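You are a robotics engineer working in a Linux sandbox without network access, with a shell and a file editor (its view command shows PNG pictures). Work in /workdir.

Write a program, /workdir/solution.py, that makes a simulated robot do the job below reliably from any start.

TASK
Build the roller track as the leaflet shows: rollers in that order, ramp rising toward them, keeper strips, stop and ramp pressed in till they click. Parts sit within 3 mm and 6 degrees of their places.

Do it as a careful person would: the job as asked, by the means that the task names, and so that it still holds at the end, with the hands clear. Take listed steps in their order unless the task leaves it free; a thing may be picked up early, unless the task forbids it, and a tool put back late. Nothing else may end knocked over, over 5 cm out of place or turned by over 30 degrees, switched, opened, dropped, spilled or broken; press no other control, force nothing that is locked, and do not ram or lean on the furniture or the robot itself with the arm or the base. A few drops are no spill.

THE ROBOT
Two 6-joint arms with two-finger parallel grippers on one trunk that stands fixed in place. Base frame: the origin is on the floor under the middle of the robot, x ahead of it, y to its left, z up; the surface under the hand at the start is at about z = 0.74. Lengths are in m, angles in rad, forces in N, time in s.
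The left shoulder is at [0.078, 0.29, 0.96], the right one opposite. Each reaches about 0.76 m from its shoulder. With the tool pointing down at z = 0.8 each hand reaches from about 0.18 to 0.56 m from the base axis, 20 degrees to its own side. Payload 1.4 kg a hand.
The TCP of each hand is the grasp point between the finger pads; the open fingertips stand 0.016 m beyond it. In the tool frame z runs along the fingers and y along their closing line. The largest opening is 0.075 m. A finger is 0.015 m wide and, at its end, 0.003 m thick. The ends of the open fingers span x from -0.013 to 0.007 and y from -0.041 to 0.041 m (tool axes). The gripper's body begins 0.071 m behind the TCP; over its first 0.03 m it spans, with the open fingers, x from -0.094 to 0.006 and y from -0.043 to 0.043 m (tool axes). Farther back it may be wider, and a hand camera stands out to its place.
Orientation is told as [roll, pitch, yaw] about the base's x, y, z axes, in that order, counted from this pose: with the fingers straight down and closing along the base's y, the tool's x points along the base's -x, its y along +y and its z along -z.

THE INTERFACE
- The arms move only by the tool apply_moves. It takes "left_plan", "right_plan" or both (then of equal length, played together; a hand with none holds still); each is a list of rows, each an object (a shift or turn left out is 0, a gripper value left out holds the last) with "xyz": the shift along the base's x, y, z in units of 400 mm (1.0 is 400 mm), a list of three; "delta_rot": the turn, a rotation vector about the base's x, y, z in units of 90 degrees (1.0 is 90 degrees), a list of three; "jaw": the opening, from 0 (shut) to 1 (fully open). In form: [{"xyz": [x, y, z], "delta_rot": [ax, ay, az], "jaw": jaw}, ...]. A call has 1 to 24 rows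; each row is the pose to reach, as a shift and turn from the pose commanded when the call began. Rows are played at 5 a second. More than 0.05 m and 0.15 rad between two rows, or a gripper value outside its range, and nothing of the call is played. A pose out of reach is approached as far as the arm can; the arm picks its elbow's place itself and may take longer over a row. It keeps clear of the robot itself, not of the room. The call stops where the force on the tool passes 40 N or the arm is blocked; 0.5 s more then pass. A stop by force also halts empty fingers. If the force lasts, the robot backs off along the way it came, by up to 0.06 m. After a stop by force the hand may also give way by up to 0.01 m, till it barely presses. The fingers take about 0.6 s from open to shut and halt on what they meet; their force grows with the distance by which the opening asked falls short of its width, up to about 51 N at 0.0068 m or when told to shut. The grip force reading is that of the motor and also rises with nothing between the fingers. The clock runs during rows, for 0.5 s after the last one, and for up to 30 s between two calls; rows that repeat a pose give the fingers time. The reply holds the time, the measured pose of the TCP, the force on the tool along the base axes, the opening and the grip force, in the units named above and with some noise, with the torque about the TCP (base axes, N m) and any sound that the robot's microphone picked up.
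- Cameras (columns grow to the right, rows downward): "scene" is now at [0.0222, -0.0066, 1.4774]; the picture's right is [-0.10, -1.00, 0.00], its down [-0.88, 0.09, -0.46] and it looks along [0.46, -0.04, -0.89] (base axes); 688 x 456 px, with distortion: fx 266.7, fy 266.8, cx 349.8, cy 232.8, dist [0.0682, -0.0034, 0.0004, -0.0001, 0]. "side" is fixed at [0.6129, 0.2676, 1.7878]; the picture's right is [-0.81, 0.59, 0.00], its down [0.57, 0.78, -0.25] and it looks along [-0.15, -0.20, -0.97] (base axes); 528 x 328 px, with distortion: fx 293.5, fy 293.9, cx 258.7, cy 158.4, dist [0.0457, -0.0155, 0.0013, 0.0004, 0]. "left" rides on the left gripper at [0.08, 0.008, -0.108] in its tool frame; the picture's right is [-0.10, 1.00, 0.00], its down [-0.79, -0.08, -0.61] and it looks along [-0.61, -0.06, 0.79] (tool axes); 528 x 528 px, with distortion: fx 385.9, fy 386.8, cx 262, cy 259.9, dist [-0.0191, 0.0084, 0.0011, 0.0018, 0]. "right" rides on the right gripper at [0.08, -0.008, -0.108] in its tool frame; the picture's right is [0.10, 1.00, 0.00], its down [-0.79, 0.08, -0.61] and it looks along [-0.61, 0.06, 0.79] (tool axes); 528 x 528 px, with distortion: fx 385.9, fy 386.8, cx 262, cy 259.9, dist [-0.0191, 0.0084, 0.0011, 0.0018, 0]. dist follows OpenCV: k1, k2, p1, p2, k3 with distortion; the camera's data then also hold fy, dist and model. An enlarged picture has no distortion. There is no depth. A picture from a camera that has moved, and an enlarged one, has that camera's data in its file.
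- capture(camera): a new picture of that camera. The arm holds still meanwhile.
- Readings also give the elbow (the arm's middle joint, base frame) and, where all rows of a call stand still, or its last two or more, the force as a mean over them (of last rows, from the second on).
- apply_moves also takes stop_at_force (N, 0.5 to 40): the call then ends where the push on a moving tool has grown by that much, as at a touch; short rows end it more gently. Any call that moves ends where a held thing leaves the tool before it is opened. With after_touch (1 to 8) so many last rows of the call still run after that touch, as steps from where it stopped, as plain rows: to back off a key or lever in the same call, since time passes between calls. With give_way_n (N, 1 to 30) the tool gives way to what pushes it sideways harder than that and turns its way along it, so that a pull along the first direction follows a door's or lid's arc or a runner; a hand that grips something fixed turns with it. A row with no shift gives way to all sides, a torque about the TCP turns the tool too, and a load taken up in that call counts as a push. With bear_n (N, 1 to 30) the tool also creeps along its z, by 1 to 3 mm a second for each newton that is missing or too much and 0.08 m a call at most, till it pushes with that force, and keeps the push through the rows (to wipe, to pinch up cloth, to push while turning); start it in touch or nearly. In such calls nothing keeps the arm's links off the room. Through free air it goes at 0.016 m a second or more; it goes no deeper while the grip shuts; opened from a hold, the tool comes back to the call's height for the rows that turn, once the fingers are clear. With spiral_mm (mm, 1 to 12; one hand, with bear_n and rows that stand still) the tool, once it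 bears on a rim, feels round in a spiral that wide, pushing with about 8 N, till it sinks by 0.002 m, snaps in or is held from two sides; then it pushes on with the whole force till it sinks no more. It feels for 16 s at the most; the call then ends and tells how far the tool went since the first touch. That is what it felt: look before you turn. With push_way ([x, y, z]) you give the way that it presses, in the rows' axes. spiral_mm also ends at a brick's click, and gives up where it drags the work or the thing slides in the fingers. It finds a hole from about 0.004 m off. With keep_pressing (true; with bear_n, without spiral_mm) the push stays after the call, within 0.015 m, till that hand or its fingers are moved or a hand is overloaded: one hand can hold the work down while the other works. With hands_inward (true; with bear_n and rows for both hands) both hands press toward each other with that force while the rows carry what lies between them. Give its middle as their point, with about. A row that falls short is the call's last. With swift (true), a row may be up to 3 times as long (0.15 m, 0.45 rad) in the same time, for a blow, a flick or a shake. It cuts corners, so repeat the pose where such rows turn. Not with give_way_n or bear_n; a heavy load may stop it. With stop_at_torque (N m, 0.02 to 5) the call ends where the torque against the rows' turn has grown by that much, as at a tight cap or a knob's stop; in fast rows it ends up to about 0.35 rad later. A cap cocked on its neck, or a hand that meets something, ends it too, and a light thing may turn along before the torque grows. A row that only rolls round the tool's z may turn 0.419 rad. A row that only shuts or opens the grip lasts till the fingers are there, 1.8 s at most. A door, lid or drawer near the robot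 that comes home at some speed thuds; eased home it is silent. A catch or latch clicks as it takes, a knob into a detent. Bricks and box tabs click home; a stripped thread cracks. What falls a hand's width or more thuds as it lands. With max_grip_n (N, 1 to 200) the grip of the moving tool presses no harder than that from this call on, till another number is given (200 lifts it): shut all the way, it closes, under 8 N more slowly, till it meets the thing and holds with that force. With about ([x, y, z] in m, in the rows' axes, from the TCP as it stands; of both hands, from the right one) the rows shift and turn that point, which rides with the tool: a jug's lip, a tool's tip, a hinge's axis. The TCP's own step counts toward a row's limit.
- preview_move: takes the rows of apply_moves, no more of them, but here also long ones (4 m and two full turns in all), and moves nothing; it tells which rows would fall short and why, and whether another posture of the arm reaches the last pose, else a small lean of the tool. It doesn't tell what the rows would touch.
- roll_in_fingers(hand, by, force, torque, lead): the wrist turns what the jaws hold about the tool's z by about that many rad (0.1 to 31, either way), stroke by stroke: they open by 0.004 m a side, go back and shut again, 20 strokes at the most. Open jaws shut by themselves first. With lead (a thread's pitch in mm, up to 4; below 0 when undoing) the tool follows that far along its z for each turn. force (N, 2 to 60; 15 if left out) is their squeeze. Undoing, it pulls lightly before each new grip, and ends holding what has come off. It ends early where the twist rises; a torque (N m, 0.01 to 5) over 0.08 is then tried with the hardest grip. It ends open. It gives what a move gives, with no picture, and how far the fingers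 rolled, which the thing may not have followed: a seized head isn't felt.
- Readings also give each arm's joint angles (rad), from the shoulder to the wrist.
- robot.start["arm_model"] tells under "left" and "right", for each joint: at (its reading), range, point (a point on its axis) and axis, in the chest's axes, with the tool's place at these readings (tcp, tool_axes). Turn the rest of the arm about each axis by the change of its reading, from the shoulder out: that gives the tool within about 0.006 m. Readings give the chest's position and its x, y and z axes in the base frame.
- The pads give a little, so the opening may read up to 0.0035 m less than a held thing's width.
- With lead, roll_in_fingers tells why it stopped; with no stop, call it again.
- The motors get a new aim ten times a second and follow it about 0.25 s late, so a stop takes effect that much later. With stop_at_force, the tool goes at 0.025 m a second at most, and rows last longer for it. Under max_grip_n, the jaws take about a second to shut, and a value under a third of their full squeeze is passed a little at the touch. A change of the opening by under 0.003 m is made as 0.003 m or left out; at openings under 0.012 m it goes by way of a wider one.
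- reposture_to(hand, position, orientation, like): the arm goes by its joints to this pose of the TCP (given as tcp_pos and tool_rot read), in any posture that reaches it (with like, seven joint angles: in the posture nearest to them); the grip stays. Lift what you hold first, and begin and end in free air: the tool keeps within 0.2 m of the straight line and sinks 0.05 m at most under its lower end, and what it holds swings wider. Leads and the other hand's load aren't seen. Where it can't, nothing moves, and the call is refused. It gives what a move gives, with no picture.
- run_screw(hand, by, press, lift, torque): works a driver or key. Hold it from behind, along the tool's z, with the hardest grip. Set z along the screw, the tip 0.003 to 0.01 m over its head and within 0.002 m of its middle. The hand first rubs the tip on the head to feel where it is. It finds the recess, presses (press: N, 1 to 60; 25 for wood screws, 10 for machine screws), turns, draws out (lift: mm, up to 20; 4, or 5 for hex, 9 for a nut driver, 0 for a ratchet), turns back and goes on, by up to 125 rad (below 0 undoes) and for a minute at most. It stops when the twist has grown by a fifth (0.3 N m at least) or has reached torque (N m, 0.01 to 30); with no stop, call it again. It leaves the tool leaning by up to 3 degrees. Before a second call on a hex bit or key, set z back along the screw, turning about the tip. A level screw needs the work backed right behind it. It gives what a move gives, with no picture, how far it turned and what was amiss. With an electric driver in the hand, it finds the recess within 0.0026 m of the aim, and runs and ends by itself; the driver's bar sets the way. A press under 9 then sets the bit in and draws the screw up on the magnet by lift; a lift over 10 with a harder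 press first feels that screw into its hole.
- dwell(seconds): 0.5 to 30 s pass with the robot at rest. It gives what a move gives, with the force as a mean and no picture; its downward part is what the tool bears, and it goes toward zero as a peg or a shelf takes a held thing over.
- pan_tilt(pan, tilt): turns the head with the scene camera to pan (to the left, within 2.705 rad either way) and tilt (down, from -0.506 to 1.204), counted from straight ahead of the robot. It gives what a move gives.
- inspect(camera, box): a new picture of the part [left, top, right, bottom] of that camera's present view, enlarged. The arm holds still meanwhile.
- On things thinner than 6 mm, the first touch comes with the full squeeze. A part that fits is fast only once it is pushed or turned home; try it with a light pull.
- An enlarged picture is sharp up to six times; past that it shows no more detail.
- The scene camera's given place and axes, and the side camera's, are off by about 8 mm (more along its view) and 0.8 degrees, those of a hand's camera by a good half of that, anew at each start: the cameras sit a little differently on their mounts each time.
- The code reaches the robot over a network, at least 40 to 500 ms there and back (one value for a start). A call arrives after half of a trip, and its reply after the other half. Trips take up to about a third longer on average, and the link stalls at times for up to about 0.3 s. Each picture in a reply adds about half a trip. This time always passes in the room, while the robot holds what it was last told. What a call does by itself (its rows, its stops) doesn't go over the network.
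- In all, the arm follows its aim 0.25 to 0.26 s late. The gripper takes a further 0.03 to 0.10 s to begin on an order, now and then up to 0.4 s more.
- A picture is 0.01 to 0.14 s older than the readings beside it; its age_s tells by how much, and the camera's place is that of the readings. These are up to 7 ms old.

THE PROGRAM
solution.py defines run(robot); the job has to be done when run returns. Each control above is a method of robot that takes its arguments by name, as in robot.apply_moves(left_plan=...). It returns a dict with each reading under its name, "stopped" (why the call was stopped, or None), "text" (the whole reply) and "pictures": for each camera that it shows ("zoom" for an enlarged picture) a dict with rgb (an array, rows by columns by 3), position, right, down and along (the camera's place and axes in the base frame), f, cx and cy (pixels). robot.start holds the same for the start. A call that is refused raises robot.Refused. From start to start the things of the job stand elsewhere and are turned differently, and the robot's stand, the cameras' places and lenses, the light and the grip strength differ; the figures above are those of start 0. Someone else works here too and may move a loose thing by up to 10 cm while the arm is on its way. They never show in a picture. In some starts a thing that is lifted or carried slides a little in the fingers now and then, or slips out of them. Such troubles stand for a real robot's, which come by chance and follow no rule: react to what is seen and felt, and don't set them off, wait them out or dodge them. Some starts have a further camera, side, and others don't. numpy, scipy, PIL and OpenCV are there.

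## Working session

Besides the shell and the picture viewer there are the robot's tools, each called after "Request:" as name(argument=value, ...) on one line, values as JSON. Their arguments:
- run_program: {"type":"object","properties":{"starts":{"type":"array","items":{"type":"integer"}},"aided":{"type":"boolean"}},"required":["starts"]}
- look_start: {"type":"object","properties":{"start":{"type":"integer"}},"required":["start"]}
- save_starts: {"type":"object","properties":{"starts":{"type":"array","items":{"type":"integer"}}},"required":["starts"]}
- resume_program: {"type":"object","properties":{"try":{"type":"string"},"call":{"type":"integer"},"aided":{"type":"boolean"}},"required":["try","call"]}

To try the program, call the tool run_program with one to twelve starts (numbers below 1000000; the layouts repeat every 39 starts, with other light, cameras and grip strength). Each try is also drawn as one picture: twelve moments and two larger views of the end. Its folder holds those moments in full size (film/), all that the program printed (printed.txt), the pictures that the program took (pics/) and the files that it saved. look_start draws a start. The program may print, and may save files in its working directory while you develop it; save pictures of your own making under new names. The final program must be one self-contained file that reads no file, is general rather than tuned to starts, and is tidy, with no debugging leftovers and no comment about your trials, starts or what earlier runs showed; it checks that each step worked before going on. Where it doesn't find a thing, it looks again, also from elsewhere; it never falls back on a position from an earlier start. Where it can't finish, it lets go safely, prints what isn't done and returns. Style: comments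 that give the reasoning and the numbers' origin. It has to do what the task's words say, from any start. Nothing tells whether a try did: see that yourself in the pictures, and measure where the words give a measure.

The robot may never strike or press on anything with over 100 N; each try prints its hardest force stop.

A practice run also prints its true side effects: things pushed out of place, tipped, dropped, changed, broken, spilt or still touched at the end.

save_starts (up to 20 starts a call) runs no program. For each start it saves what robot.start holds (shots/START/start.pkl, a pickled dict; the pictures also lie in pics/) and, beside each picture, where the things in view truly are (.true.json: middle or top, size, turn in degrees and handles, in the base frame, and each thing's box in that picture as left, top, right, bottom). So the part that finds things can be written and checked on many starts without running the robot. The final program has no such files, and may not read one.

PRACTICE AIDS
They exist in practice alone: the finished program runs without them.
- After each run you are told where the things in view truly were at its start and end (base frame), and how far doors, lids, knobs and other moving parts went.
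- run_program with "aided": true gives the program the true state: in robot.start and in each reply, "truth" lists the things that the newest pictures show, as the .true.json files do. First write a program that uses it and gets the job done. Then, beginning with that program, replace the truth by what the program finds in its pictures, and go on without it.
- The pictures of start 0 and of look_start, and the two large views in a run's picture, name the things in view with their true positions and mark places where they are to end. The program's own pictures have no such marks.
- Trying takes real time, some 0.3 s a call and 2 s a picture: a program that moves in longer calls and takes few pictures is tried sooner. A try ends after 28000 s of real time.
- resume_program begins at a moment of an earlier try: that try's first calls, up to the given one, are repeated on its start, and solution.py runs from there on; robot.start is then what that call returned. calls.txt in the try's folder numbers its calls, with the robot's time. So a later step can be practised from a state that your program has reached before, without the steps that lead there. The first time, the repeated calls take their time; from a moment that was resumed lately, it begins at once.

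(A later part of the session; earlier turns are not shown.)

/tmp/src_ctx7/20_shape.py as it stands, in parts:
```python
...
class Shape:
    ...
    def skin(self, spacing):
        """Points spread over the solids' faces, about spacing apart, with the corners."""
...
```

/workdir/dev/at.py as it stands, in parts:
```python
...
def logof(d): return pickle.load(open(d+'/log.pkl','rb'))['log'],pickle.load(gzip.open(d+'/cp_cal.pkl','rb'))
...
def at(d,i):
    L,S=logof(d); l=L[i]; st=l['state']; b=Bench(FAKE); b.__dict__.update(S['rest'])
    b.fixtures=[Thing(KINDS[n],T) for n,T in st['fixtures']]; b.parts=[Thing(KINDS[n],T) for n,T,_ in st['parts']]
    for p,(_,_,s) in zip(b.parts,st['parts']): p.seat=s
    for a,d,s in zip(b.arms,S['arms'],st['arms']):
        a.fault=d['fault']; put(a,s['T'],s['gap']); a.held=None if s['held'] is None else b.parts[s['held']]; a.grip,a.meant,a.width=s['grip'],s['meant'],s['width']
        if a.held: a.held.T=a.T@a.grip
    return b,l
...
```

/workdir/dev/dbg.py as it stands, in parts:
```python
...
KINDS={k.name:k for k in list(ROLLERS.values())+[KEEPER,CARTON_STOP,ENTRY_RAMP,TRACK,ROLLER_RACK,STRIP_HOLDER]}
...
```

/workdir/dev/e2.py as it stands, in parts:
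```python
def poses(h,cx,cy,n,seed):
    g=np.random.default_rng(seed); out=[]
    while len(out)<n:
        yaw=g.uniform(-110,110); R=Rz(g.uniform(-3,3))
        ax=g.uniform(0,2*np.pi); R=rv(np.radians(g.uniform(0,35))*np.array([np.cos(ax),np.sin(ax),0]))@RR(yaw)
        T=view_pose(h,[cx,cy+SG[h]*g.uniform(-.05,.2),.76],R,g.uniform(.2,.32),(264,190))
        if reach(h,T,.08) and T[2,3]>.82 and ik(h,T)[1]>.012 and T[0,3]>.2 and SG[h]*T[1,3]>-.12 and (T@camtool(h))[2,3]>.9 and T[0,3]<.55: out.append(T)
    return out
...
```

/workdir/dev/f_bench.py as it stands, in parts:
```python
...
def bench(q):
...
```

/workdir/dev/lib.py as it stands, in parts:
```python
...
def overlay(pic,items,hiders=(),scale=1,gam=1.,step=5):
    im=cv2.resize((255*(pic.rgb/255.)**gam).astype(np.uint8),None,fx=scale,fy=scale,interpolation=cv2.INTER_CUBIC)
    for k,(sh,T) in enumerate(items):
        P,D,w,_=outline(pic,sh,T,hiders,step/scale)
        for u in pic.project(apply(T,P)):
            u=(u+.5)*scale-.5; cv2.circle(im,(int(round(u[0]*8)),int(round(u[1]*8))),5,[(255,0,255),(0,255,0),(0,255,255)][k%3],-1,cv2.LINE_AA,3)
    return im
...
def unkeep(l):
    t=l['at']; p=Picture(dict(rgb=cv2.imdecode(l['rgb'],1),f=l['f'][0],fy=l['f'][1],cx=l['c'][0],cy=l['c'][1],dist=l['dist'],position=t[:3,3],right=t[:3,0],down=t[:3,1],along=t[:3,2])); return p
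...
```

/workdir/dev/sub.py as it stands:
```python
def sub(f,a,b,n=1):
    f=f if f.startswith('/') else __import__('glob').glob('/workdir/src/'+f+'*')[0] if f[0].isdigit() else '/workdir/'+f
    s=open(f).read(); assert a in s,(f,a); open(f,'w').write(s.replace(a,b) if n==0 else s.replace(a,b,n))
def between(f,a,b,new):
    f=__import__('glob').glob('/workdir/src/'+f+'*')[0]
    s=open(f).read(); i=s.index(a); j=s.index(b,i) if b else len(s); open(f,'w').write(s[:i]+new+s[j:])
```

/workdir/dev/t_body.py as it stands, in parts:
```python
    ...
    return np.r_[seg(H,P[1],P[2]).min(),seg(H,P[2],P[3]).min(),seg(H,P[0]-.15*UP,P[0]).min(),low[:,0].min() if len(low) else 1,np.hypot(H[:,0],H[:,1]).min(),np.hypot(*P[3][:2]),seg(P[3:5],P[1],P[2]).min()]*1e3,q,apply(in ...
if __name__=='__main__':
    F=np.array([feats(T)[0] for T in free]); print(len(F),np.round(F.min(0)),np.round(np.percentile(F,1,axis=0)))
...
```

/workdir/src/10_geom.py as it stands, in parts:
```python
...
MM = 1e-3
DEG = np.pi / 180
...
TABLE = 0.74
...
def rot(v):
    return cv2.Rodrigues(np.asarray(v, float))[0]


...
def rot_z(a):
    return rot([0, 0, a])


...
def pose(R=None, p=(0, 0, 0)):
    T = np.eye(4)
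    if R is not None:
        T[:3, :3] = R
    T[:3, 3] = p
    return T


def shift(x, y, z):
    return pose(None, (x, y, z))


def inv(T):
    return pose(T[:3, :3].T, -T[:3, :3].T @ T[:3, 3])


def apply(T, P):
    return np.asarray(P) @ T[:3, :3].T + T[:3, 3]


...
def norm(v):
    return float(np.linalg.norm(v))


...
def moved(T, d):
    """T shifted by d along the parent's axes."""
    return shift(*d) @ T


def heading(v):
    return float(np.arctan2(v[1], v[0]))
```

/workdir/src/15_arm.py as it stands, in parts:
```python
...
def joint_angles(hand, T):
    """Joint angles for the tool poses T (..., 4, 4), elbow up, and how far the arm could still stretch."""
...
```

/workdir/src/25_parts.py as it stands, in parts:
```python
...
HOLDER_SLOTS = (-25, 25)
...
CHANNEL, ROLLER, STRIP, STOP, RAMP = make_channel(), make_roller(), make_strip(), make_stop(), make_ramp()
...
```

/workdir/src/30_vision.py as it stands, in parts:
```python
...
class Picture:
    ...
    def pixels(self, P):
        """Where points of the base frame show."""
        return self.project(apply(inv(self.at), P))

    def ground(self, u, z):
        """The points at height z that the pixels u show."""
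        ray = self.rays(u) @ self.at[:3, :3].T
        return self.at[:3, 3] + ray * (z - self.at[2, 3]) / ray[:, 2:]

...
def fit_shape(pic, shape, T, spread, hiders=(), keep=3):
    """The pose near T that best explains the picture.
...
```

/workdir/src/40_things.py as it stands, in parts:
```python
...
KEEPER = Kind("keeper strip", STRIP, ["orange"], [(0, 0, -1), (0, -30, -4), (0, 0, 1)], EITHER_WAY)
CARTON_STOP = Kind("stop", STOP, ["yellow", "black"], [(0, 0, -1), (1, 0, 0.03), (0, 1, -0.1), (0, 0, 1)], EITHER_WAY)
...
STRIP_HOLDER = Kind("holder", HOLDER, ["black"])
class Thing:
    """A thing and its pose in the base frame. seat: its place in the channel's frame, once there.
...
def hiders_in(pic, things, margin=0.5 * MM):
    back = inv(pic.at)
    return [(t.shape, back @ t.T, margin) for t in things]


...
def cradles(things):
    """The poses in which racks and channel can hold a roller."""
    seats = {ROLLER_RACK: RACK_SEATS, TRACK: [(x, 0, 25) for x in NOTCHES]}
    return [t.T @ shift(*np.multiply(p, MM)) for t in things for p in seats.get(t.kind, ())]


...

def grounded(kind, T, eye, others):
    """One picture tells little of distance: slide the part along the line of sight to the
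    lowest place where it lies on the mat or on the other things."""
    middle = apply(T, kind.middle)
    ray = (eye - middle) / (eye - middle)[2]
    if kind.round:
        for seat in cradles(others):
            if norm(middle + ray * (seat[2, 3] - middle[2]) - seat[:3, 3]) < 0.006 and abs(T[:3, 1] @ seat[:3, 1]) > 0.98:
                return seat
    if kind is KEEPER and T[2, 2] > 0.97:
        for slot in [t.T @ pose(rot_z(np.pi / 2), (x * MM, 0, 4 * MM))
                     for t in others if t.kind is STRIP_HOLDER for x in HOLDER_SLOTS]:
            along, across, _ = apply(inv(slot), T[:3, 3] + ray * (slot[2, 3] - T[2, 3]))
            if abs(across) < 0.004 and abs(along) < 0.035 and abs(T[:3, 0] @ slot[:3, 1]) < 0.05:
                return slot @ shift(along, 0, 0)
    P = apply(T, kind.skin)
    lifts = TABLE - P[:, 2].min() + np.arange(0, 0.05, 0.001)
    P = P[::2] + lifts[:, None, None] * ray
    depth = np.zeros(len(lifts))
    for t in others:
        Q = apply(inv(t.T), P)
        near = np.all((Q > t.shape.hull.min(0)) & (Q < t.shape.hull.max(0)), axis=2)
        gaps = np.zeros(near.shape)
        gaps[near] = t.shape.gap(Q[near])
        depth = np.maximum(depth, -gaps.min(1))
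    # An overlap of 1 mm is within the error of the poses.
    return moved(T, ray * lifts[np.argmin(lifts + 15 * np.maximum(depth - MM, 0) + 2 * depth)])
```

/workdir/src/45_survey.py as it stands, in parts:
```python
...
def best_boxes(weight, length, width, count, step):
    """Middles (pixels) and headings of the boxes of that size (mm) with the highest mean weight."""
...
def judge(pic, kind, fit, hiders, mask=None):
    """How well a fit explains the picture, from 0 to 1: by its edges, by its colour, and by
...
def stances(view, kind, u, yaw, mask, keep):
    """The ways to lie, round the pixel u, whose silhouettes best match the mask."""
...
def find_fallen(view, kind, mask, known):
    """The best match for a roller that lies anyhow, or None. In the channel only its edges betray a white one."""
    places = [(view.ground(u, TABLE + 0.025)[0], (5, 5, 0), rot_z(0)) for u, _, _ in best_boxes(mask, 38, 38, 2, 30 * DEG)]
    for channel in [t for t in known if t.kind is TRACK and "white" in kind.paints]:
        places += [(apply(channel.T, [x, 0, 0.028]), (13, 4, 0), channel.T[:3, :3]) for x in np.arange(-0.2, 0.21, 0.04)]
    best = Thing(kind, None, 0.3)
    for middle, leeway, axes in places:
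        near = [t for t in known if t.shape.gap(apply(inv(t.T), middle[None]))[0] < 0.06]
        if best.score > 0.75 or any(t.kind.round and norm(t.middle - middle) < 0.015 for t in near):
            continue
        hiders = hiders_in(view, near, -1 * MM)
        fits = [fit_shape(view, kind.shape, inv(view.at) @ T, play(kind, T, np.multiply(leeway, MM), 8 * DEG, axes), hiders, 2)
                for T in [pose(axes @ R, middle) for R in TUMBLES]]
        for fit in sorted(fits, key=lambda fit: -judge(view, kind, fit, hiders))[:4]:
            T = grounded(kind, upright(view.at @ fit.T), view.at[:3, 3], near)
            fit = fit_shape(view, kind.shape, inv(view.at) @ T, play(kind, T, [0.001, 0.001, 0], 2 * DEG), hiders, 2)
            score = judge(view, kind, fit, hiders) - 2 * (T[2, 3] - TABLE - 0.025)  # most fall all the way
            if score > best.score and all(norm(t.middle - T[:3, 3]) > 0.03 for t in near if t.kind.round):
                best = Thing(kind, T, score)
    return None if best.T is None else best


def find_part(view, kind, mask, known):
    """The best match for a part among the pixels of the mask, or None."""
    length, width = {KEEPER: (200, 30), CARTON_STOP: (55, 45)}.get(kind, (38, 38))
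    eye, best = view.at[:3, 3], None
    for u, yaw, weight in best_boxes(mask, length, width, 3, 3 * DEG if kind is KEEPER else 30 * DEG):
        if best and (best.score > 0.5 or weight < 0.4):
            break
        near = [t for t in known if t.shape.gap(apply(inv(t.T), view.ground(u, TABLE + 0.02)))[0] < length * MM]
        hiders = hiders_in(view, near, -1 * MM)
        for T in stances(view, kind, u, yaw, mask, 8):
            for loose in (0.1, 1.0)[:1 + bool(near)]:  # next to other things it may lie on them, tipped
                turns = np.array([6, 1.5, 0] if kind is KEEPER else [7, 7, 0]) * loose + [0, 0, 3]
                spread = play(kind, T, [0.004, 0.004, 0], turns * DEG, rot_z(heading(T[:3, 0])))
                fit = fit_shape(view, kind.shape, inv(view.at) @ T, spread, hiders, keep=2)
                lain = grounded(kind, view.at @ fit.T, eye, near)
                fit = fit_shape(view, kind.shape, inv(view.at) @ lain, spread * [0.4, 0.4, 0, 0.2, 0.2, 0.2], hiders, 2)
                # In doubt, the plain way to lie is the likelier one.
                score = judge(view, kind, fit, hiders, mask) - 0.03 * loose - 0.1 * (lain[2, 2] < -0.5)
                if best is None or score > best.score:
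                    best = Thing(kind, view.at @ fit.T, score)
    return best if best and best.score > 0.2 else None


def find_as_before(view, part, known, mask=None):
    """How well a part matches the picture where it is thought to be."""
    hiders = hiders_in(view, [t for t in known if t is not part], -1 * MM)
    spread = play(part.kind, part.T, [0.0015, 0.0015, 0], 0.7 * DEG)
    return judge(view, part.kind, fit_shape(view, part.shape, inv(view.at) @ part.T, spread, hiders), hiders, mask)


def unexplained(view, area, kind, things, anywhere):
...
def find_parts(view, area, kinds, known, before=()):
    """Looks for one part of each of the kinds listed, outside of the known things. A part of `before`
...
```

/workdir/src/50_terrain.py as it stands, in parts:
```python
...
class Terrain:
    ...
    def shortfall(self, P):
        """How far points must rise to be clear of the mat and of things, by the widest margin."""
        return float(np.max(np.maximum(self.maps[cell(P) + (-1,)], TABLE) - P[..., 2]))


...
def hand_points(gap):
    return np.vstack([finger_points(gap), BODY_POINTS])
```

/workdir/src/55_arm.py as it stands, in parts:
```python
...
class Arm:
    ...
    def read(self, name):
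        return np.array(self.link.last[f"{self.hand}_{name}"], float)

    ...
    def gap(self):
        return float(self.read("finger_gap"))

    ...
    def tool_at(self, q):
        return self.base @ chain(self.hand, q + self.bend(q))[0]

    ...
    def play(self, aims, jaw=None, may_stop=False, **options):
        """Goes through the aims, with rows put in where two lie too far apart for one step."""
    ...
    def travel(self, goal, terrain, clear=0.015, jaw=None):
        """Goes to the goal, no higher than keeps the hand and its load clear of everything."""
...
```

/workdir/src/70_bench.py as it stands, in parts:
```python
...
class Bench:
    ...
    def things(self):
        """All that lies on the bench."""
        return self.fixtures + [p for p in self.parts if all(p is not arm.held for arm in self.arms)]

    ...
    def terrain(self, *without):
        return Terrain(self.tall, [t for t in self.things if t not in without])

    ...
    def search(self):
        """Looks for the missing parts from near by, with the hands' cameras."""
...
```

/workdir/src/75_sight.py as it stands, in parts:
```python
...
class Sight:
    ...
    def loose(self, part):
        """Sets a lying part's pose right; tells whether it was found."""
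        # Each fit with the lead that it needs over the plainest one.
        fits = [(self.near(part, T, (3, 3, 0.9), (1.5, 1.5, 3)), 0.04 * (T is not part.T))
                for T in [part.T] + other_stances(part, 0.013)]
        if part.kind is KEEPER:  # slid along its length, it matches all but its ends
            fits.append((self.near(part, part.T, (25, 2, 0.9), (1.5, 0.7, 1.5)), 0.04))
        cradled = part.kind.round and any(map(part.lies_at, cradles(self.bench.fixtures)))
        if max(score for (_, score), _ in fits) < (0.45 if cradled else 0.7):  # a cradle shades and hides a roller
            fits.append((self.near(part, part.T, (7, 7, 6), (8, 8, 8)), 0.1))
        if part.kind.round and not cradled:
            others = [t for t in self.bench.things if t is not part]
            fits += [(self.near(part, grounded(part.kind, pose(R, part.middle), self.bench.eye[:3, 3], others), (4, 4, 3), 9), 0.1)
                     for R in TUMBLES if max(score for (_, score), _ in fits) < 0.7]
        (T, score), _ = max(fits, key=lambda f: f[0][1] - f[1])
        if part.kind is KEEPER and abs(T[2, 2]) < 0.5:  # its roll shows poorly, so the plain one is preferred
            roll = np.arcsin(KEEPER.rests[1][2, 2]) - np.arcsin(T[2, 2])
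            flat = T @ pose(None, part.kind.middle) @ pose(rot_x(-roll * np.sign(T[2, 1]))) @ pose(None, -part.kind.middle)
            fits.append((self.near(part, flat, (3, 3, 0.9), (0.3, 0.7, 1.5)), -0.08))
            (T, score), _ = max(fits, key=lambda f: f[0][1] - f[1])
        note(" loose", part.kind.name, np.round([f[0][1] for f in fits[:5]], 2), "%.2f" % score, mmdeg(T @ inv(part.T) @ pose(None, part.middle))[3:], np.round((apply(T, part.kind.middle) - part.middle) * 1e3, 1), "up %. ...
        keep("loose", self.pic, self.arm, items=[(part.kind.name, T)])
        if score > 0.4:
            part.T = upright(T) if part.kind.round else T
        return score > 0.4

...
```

View /tmp/m.png

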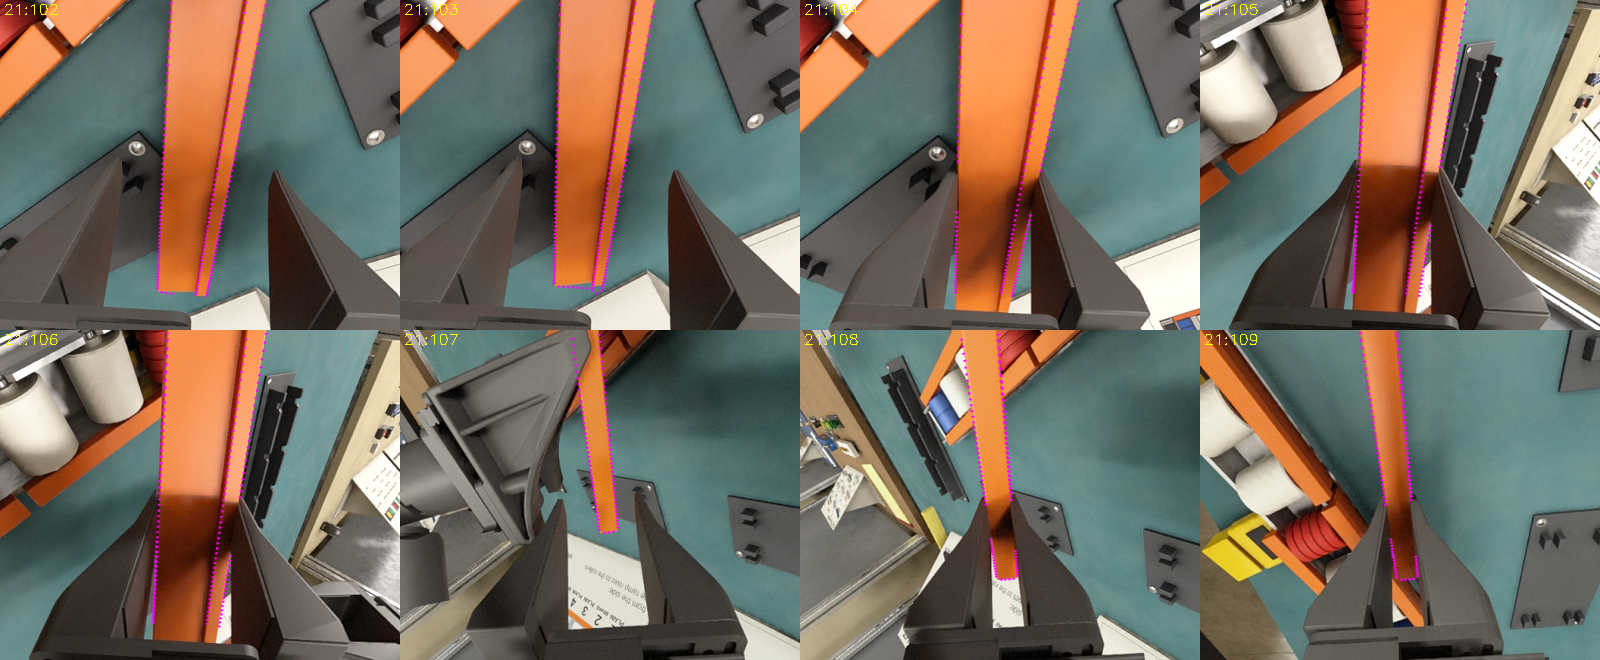

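```bash
cd /workdir; cat > /tmp/t.py <<'E'
exec(open('/workdir/dev/at.py').read())
for d,i in (('runs/038_start21',104),('runs/038_start12',113)):
    b,l=at(d,i); b2,l2=at(d,i+1); arm=[a for a in b.arms if a.held][0]; a2=[a for a in b2.arms if a.held][0]
    arm.grip=inv(arm.T)@l['items'][0][1]
    got=[]; arm.play=lambda aims,jaw=None,**k: got.extend(aims)
    ter=b.terrain(); arm.travel(a2.T,ter)
    print(d,len(got))
    for A in got[::2]:
        T=arm.tool_at(joint_angles(arm.hand,A)[0]); e=apply(T@arm.grip,[[-.101,0,.02],[.101,0,.02]])
        print(np.round(T[:3,3],3),'ends',np.round(e[0],3),np.round(e[1],3),'short part %.0f hand %.0f'%(ter.shortfall(apply(T@arm.grip,KEEPER.skin))*1e3,ter.shortfall(apply(T,hand_points(.04)))*1e3),np.round(joint_angles(arm.hand,A)[0],2))
E
python3 /tmp/t.py | cut -c1-160
```

```text
runs/038_start21 17
[ 0.497 -0.086  0.821] ends [ 0.588 -0.166  0.82 ] [ 0.439 -0.031  0.804] short part -15 hand -54 [0.41 0.88 1.18 0.93 1.62 1.14]
[ 0.483 -0.076  0.821] ends [ 0.579 -0.152  0.816] [ 0.423 -0.023  0.807] short part -15 hand -54 [0.42 0.82 1.3  0.84 1.56 1.11]
[ 0.456 -0.058  0.825] ends [ 0.558 -0.123  0.814] [ 0.391 -0.01   0.815] short part -21 hand -34 [0.44 0.72 1.5  0.68 1.45 1.06]
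[ 0.427 -0.043  0.826] ends [ 0.536 -0.095  0.811] [ 0.357 -0.001  0.82 ] short part -20 hand -15 [0.47 0.63 1.68 0.52 1.34 1.  ]
[ 0.396 -0.03   0.834] ends [ 0.511 -0.067  0.817] [0.323 0.005 0.83 ] short part -24 hand -23 [0.49 0.55 1.84 0.39 1.22 0.94]
[ 0.365 -0.02   0.849] ends [ 0.483 -0.042  0.833] [0.288 0.007 0.845] short part -37 hand -45 [0.51 0.45 1.97 0.28 1.11 0.89]
[ 0.332 -0.013  0.864] ends [ 0.453 -0.02   0.851] [0.253 0.005 0.86 ] short part -52 hand -72 [0.54 0.36 2.1  0.18 1.   0.83]
[ 0.299 -0.01   0.864] ends [ 0.42  -0.001  0.857] [ 0.218 -0.001  0.858] short part -53 hand -75 [0.56 0.31 2.25 0.02 0.89 0.77]
[ 0.299 -0.01   0.864] ends [ 0.42  -0.001  0.857] [ 0.218 -0.001  0.858] short part -53 hand -75 [0.56 0.31 2.25 0.02 0.89 0.77]
runs/038_start12 28
[0.55  0.054 0.826] ends [0.534 0.02  0.809] [0.554 0.221 0.806] short part -15 hand -25 [ 0.52  1.21  0.63  0.76  0.96 -0.72]
[0.542 0.049 0.827] ends [0.526 0.015 0.809] [0.543 0.216 0.808] short part -16 hand -24 [ 0.52  1.1   0.84  0.64  0.96 -0.75]
[0.525 0.039 0.829] ends [0.512 0.004 0.81 ] [0.52  0.206 0.812] short part -17 hand -26 [ 0.52  0.96  1.13  0.47  0.96 -0.8 ]
[0.508 0.029 0.83 ] ends [ 0.497 -0.006  0.81 ] [0.498 0.196 0.814] short part -16 hand -32 [ 0.52  0.84  1.35  0.34  0.95 -0.85]
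[0.491 0.019 0.831] ends [ 0.482 -0.016  0.81 ] [0.475 0.186 0.816] short part -16 hand -25 [ 0.52  0.75  1.54  0.22  0.95 -0.9 ]
[0.473 0.009 0.831] ends [ 0.468 -0.026  0.809] [0.453 0.175 0.817] short part -15 hand -25 [ 0.52  0.66  1.71  0.11  0.94 -0.95]
[ 0.456 -0.001  0.831] ends [ 0.453 -0.036  0.809] [0.43  0.165 0.817] short part -18 hand -28 [ 0.52  0.58  1.86  0.01  0.94 -1.  ]
[ 0.438 -0.011  0.836] ends [ 0.438 -0.046  0.813] [0.407 0.154 0.821] short part -25 hand -35 [ 0.52  0.5   2.   -0.07  0.94 -1.05]
[ 0.421 -0.021  0.845] ends [ 0.423 -0.055  0.822] [0.385 0.143 0.829] short part -39 hand -48 [ 0.52  0.41  2.12 -0.13  0.93 -1.1 ]
[ 0.403 -0.031  0.854] ends [ 0.408 -0.065  0.831] [0.363 0.132 0.837] short part -47 hand -68 [ 0.52  0.32  2.24 -0.19  0.93 -1.15]
[ 0.385 -0.041  0.864] ends [ 0.392 -0.075  0.84 ] [0.34  0.121 0.845] short part -58 hand -99 [ 0.52  0.22  2.35 -0.23  0.92 -1.2 ]
[ 0.367 -0.051  0.873] ends [ 0.377 -0.084  0.851] [0.318 0.109 0.853] short part -79 hand -108 [ 0.52  0.12  2.45 -0.25  0.92 -1.25]
[ 0.349 -0.061  0.878] ends [ 0.361 -0.094  0.856] [0.296 0.098 0.856] short part -100 hand -112 [ 0.52  0.03  2.56 -0.3   0.92 -1.3 ]
[ 0.34  -0.066  0.878] ends [ 0.353 -0.098  0.856] [0.285 0.092 0.854] short part -99 hand -112 [ 0.52 -0.01  2.62 -0.33  0.91 -1.33]
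```

```bash
cd /workdir; n=$(grep -n "INJECT keeper" runs/038_start18/notes.txt | head -1 | cut -d: -f1); sed -n "$n,+22p" runs/038_start18/notes.txt | grep -v "settle\|channel again" | cut -c1-230; k=$(sed -n "$n,+6p" runs/038_start18/notes.txt | grep -o "#[0-9]* view" | head -1 | tr -dc 0-9); python3 - <<E
exec(open('/workdir/dev/at.py').read())
L,_=logof('runs/038_start18'); ims=[]
for i in ($k,$k+2):
    l=L[i]; p=unkeep(l)
    if l['tag']=='view':
        im=overlay(p,[(KINDS[n].shape,inv(p.at)@T) for n,T in l['items'] if 'roller' in n or 'strip' in n],scale=1); ims.append(im[330:780,450:1100]); ims.append(p.rgb[330:780,450:1100])
cv2.imwrite('/tmp/m.png',np.hstack(ims[:2])[...,::-1])
E
```

```text
INJECT keeper strip [ 0.272 -0.014  0.873]
TROUBLE injected: the held thing left the tool
 review [('blu*', 0.83), ('red*', 0.79), ('red*', 0.68), ('whi*', 0.83), ('whi*', 0.87), ('whi*', 0.64), ('whi*', 0.79), ('kee+', 0.7), ('kee', 0.73), ('kee', 0.85), ('kee', 0.87), ('sto', 0.64), ('ram', 0.86), ('whi+', 0.4)]
   #86 view call 556
pick white roller left cost 1.9 [0.385 0.06  0.805] w40 tip[ 0  0 12] dir[ 0.  0. -1.] lean0
 loose white roller [0.33 0.39 0.42 0.24 0.28] 0.33 [ 0.6 -1.7 -1.1] [-3.2  6.5  0.9] up 60.3
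   #87 loose call 561
TROUBLE the white roller is not where it was
 review [('blu*', 0.83), ('red*', 0.79), ('red*', 0.68), ('whi*', 0.83), ('whi*', 0.87), ('whi*', 0.64), ('whi*', 0.79), ('kee', 0.63), ('kee', 0.75), ('kee', 0.85), ('kee', 0.88), ('whi+', 0.38), ('sto', 0.64), ('ram', 0.85)]
   #88 view call 572
pick white roller left cost 1.8 [0.383 0.16  0.801] w40 tip[ 0  0 12] dir[ 0.  0. -1.] lean0
 loose white roller [0.28 0.35 0.31 0.19 0.28] 0.38 [-16.6 -16.  -86.8] [ 1.8 -3.4  9.3] up 56.9
   #89 loose call 577
TROUBLE the white roller is not where it was
 review [('blu*', 0.83), ('red*', 0.79), ('red*', 0.68), ('whi*', 0.83), ('whi*', 0.87), ('whi*', 0.64), ('whi*', 0.79), ('kee', 0.62), ('kee', 0.75), ('kee', 0.85), ('kee', 0.87), ('whi', 0.44), ('sto', 0.64), ('ram', 0.85)]
   #90 view call 590
pick white roller left cost 1.8 [0.383 0.16  0.801] w40 tip[-2  0 11] dir[ 0.17 -0.   -0.98] lean0
```

View /tmp/m.png

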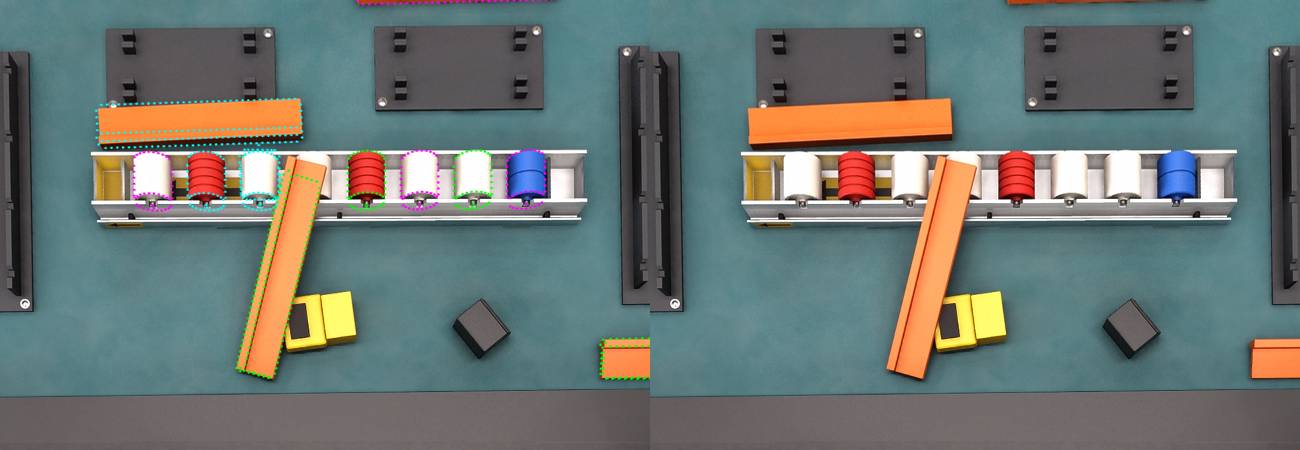

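```bash
cd /workdir; cat > dev/t_dropped.py <<'E'
exec(open('/workdir/dev/at.py').read())
import re
def cases(run,starts):
    for s in starts:
        d='runs/%s_start%d'%(run,s); N=open(d+'/notes.txt').read().split('\n'); kind=None
        for j,l in enumerate(N):
            if l.startswith('pick '): kind=l.split()[1]
            if kind=='keeper' and (l.startswith('INJECT') or l.startswith('TROUBLE') and 'stopped' in l and 'held thing' in l):
                yield d,int(re.search(r'#(\d+) view','\n'.join(N[j:j+40])).group(1))
def crop(p,im,P,r=130):
    u=np.round(p.pixels(P)).astype(int); im=np.pad(im,((r,r),(r,r),(0,0))); return im[u[1]:u[1]+2*r,u[0]:u[0]+2*r].copy()
if __name__=='__main__':
  ims=[]
  for d,i in cases('038',[1,3,12,16,18,19,21,23]):
    L,_=logof(d); l=L[i]; p=unkeep(l); prev=[x for x in L[:i] if x['tag']=='view'][-1]
    tr=[t for t in l['truth'] if 'keeper' in t['name']]; old=[t for t in prev['truth'] if 'keeper' in t['name']]
    seated=[T for n,T,s in l['state']['parts'] if 'strip' in n and s is not None]
    S=[T for n,T,s in l['state']['parts'] if 'strip' in n and s is None]
    T=max(S,key=lambda T:min(norm(apply(T,KEEPER.middle)-t['centre']) for t in old)); t=min(tr,key=lambda t:norm(apply(T,KEEPER.middle)-t['centre']))
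    im=crop(p,overlay(p,[(STRIP,inv(p.at)@T)],step=7),apply(T,KEEPER.middle)); tag='%s:%d'%(d.split('start')[1],i)
    cv2.putText(im,tag,(2,14),0,.5,(255,255,0),1); ims.append(im)
    print(tag,np.round((apply(T,KEEPER.middle)-t['centre'])*1e3),'z',t['centre'][2],'tilt',t['tilt'],'pitch %.0f up %.0f'%(np.arcsin(T[2,0])/DEG,np.arcsin(T[2,2])/DEG))
  ims+=[np.zeros_like(ims[0])]*(-len(ims)%6); cv2.imwrite('/tmp/m.png',np.vstack([np.hstack(ims[k:k+6]) for k in range(0,len(ims),6)])[...,::-1])
E
python3 dev/t_dropped.py
```

```text
1:133 [ 7. -6.  0.] z 0.759 tilt 0 pitch 0 up 89
3:93 [-2. -9.  0.] z 0.752 tilt 108 pitch 0 up -15
12:74 [-6. -4.  0.] z 0.745 tilt 82 pitch 0 up 8
12:77 [-7. -4.  3.] z 0.753 tilt 56 pitch 2 up 29
12:88 [-5. -4.  0.] z 0.745 tilt 82 pitch -0 up 8
12:91 [-5. -4.  0.] z 0.745 tilt 82 pitch -0 up 7
16:87 [-9. -5. 14.] z 0.776 tilt 66 pitch 0 up 26
18:86 [ 13.   0. -24.] z 0.769 tilt 99 pitch -0 up 7
19:75 [ -2.   6. -26.] z 0.773 tilt 91 pitch 0 up 8
19:108 [-25.   1.  16.] z 0.747 tilt 90 pitch -1 up 69
21:73 [ 3. -3.  4.] z 0.752 tilt 82 pitch 6 up 11
21:101 [ 5. -6.  2.] z 0.755 tilt 95 pitch -3 up -1
21:111 [ 5. -5.  0.] z 0.745 tilt 82 pitch 0 up 7
23:65 [-8.  5.  4.] z 0.756 tilt 58 pitch 5 up 29
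23:102 [-17.  -0.  16.] z 0.768 tilt 98 pitch -4 up 14
23:129 [-9.  1.  9.] z 0.77 tilt 88 pitch -7 up 8
23:145 [-5.  4.  0.] z 0.745 tilt 82 pitch -0 up 7
23:152 [-5.  3.  0.] z 0.745 tilt 82 pitch -0 up 8
```

View /tmp/m.png

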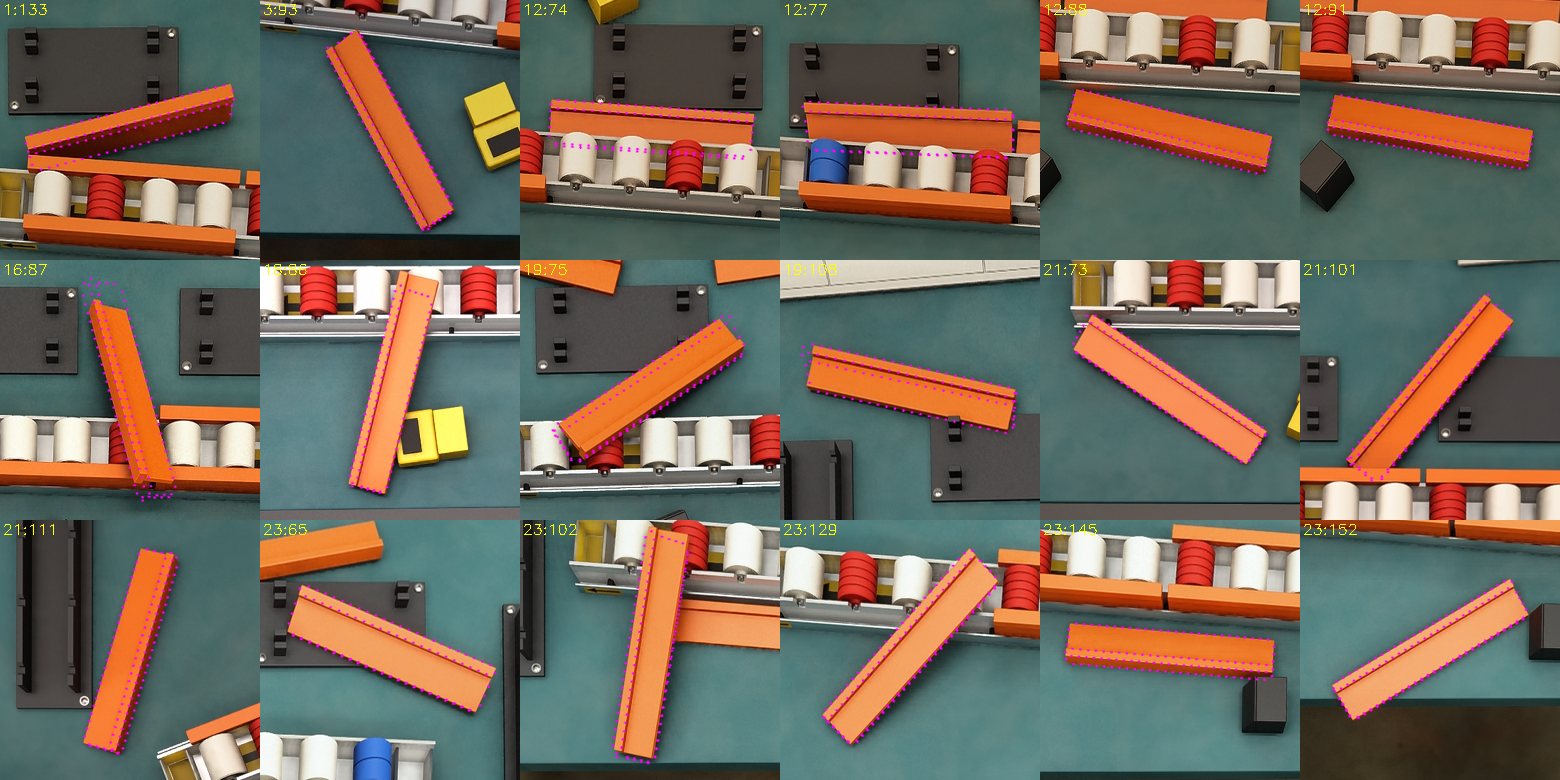

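```bash
cd /workdir; cat > /tmp/e.py <<'E'
exec(open('/workdir/dev/sub.py').read())
between('45','def find_part(view','def find_as_before','''def find_part(view, kind, mask, known):
    """The best match for a part among the pixels of the mask, or None."""
    length, width = {KEEPER: (200, 30), CARTON_STOP: (55, 45)}.get(kind, (38, 38))
    eye, best = view.at[:3, 3], Thing(kind, None, 0.2)
    for k, (u, yaw, weight) in enumerate(best_boxes(mask, length, width, 3, 3 * DEG if kind is KEEPER else 30 * DEG)):
        if k and (best.score > 0.5 or weight < 0.4):
            break
        near = [t for t in known if t.shape.gap(apply(inv(t.T), view.ground(u, TABLE + 0.02)))[0] < length * MM]
        hiders, ways = hiders_in(view, near, -1 * MM), stances(view, kind, u, yaw, mask, 8)
        # Next to other things it may lie on them, tipped; and a fallen strip may be propped up at one end.
        tips = [(0.1, 0)] + [(1.0, 0)] * bool(near)
        if kind is KEEPER and overlap(apply(ways[0], kind.skin[::2]), [t for t in near if t.kind is not STRIP_HOLDER]) > 0:
            tips += [(1.3, pitch) for pitch in (-17, -12, -7, 7, 12, 17)]
        for way, (loose, pitch) in product(ways, tips):
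            axes, middle = rot_z(heading(way[:3, 0])), apply(way, kind.middle)
            T = pose(rot(axes[:, 1] * pitch * DEG), middle) @ shift(*-middle) @ way
            T = grounded(kind, T, eye, near)[0] if pitch else T
            turns = np.array([6, 1.5, 0] if kind is KEEPER else [7, 7, 0]) * loose + [0, 0, 3]
            spread = play(kind, T, [0.004, 0.004, 0], turns * DEG, axes)
            fit = fit_shape(view, kind.shape, inv(view.at) @ T, spread, hiders, keep=2)
            lain, flaw = grounded(kind, view.at @ fit.T, eye, near)
            fit = fit_shape(view, kind.shape, inv(view.at) @ lain, spread * [0.4, 0.4, 0, 0.2, 0.2, 0.2], hiders, 2)
            # In doubt, the plain way to lie is the likelier one.
            score = judge(view, kind, fit, hiders, mask) - 0.03 * loose - 0.1 * (lain[2, 2] < -0.5) - 5 * flaw
            if score > best.score:
                best = Thing(kind, view.at @ fit.T, score)
    return None if best.T is None else best


''')
between('40','def grounded(',None,'''def overlap(P, things):
    """How deep each set of points P (..., n, 3) reaches into the things."""
    depth = np.zeros(P.shape[:-2])
    for t in things:
        Q = apply(inv(t.T), P)
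        near = np.all((Q > t.shape.hull.min(0)) & (Q < t.shape.hull.max(0)), axis=-1)
        gaps = np.zeros(near.shape)
        gaps[near] = t.shape.gap(Q[near])
        depth = np.maximum(depth, -gaps.min(-1))
    return depth


def grounded(kind, T, eye, others):
    """One picture tells little of distance: slides the part along the line of sight to the lowest place where
    it lies on the mat or on the other things. Gives that pose, and by how much it is still against nature."""
    middle = apply(T, kind.middle)
    ray = (eye - middle) / (eye - middle)[2]
    if kind.round:
        for seat in cradles(others):
            if norm(middle + ray * (seat[2, 3] - middle[2]) - seat[:3, 3]) < 0.006 and abs(T[:3, 1] @ seat[:3, 1]) > 0.98:
                return seat, 0.0
    if kind is KEEPER and T[2, 2] > 0.97:
        for slot in [t.T @ pose(rot_z(np.pi / 2), (x * MM, 0, 4 * MM))
                     for t in others if t.kind is STRIP_HOLDER for x in HOLDER_SLOTS]:
            along, across, _ = apply(inv(slot), T[:3, 3] + ray * (slot[2, 3] - T[2, 3]))
            if abs(across) < 0.004 and abs(along) < 0.035 and abs(T[:3, 0] @ slot[:3, 1]) < 0.05:
                return slot @ shift(along, 0, 0), 0.0
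    P = apply(T, kind.skin)
    lifts = TABLE - P[:, 2].min() + np.arange(0, 0.05, 0.001)
    depth = overlap(P[::2] + lifts[:, None, None] * ray, others)
    # An overlap of 1 mm is within the error of the poses. A strip can't hang in the air at both ends for long.
    k = np.argmin(lifts + 15 * np.maximum(depth - MM, 0) + 2 * depth)
    return moved(T, ray * lifts[k]), 4 * max(depth[k] - 0.002, 0) + 0.5 * (lifts[k] - lifts[0])
''')
sub('45',"view.at[:3, 3], near)\n","view.at[:3, 3], near)[0]\n")
sub('75',"self.bench.eye[:3, 3], others), (4, 4, 3), 9)","self.bench.eye[:3, 3], others)[0], (4, 4, 3), 9)")
E
python3 /tmp/e.py; grep -n "grounded(" src/*.py | cut -c1-100; sed -n 1,22p src/10_geom.py
cat > dev/t_dropped2.py <<'E'
_n=__name__; __name__='x'; exec(open('/workdir/dev/t_dropped.py').read()); import time
ims=[]
for d,i in cases('038',[int(a) for a in sys.argv[1:]]):
    b,l=at(d,i); L,_=logof(d); p=unkeep(l); prev=[x for x in L[:i] if x['tag']=='view'][-1]
    tr=[t for t in l['truth'] if 'keeper' in t['name']]; old=[t for t in prev['truth'] if 'keeper' in t['name']]
    loose=[q for q in b.parts if q.kind is KEEPER and q.seat is None]; t0=time.time()
    S=find_parts(p,b.area,[KEEPER]*len(loose),b.fixtures+b.seated)
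    q=max(S,key=lambda q:min(norm(q.middle-t['centre']) for t in old)); T=q.T; t=min(tr,key=lambda t:norm(q.middle-t['centre']))
    im=crop(p,overlay(p,[(STRIP,inv(p.at)@T)],step=7),q.middle); tag='%s:%d'%(d.split('start')[1],i)
    cv2.putText(im,tag,(2,14),0,.5,(255,255,0),1); ims.append(im)
    print(tag,len(S)-len(loose),np.round((q.middle-t['centre'])*1e3),'tilt',t['tilt'],'vs %.0f'%(np.arccos(T[2,2])/DEG),'pitch %.0f score %.2f %.0fs'%(np.arcsin(T[2,0])/DEG,q.score,time.time()-t0))
ims+=[np.zeros_like(ims[0])]*(-len(ims)%6); cv2.imwrite('/tmp/m.png',np.vstack([np.hstack(ims[k:k+6]) for k in range(0,len(ims),6)])[...,::-1])
E
```

```text
src/40_things.py:159:def grounded(kind, T, eye, others):
src/45_survey.py:235:            T = grounded(kind, upright(view.at @ fit.T), view.at[:3, 3], near)[
src/45_survey.py:259:            T = grounded(kind, T, eye, near)[0] if pitch else T
src/45_survey.py:263:            lain, flaw = grounded(kind, view.at @ fit.T, eye, near)
src/75_sight.py:76:            fits += [(self.near(part, grounded(part.kind, pose(R, part.middle), s
from contextlib import suppress
from functools import cache, cached_property

import cv2
import numpy as np
from scipy.ndimage import distance_transform_edt
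from scipy.optimize import linear_sum_assignment
from scipy.spatial import ConvexHull
from scipy.spatial.transform import Rotation

MM = 1e-3
DEG = np.pi / 180
HANDS = ("left", "right")
SIDE = {"left": 1, "right": -1}
OTHER = {"left": "right", "right": "left"}
TABLE = 0.74
UP = np.array([0.0, 0.0, 1.0])
DOWN = np.diag([-1.0, 1.0, -1.0])  # tool axes at roll = pitch = yaw = 0


# ---------------------------------------------------------------- rigid motions
```

```bash
cd /workdir; python3 - <<'E'
exec(open('/workdir/dev/sub.py').read())
sub('10','from functools import cache, cached_property\n','from functools import cache, cached_property\nfrom itertools import product\n')
sub('10','OTHER = {"left": "right", "right": "left"}\n','')
E
python3 dev/t_dropped2.py 1 12 16 18 19 21 23
```

```text
1:133 0 [ 7. -6.  0.] tilt 0 vs 1 pitch 0 score 0.90 2s
12:74 0 [-6. -4.  0.] tilt 82 vs 82 pitch 0 score 0.89 5s
12:77 0 [-7. -4.  3.] tilt 56 vs 61 pitch 2 score 0.75 5s
12:88 0 [-5. -4.  0.] tilt 82 vs 82 pitch -0 score 0.89 8s
12:91 0 [-5. -4.  0.] tilt 82 vs 83 pitch -0 score 0.95 4s
16:87 0 [-4. -6.  5.] tilt 66 vs 65 pitch 7 score 0.50 17s
18:86 0 [ 9. -3.  0.] tilt 99 vs 84 pitch -13 score 0.78 7s
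19:75 0 [-12.   2.  -1.] tilt 91 vs 91 pitch -14 score 0.86 10s
19:108 0 [-25.   1.  16.] tilt 90 vs 21 pitch -1 score 0.58 5s
21:73 0 [ 3. -3.  4.] tilt 82 vs 79 pitch 6 score 0.81 9s
21:101 0 [ 5. -6.  2.] tilt 95 vs 91 pitch -3 score 0.67 1s
21:111 0 [ 5. -5.  0.] tilt 82 vs 83 pitch 0 score 0.88 1s
23:65 0 [-8.  5.  4.] tilt 58 vs 61 pitch 5 score 0.80 4s
23:102 0 [-7.  2.  4.] tilt 98 vs 73 pitch -12 score 0.55 15s
23:129 0 [-6.  3.  1.] tilt 88 vs 88 pitch -12 score 0.72 6s
23:145 0 [-5.  4.  0.] tilt 82 vs 83 pitch -0 score 0.89 1s
23:152 0 [-5.  3.  0.] tilt 82 vs 82 pitch -0 score 0.71 1s
```

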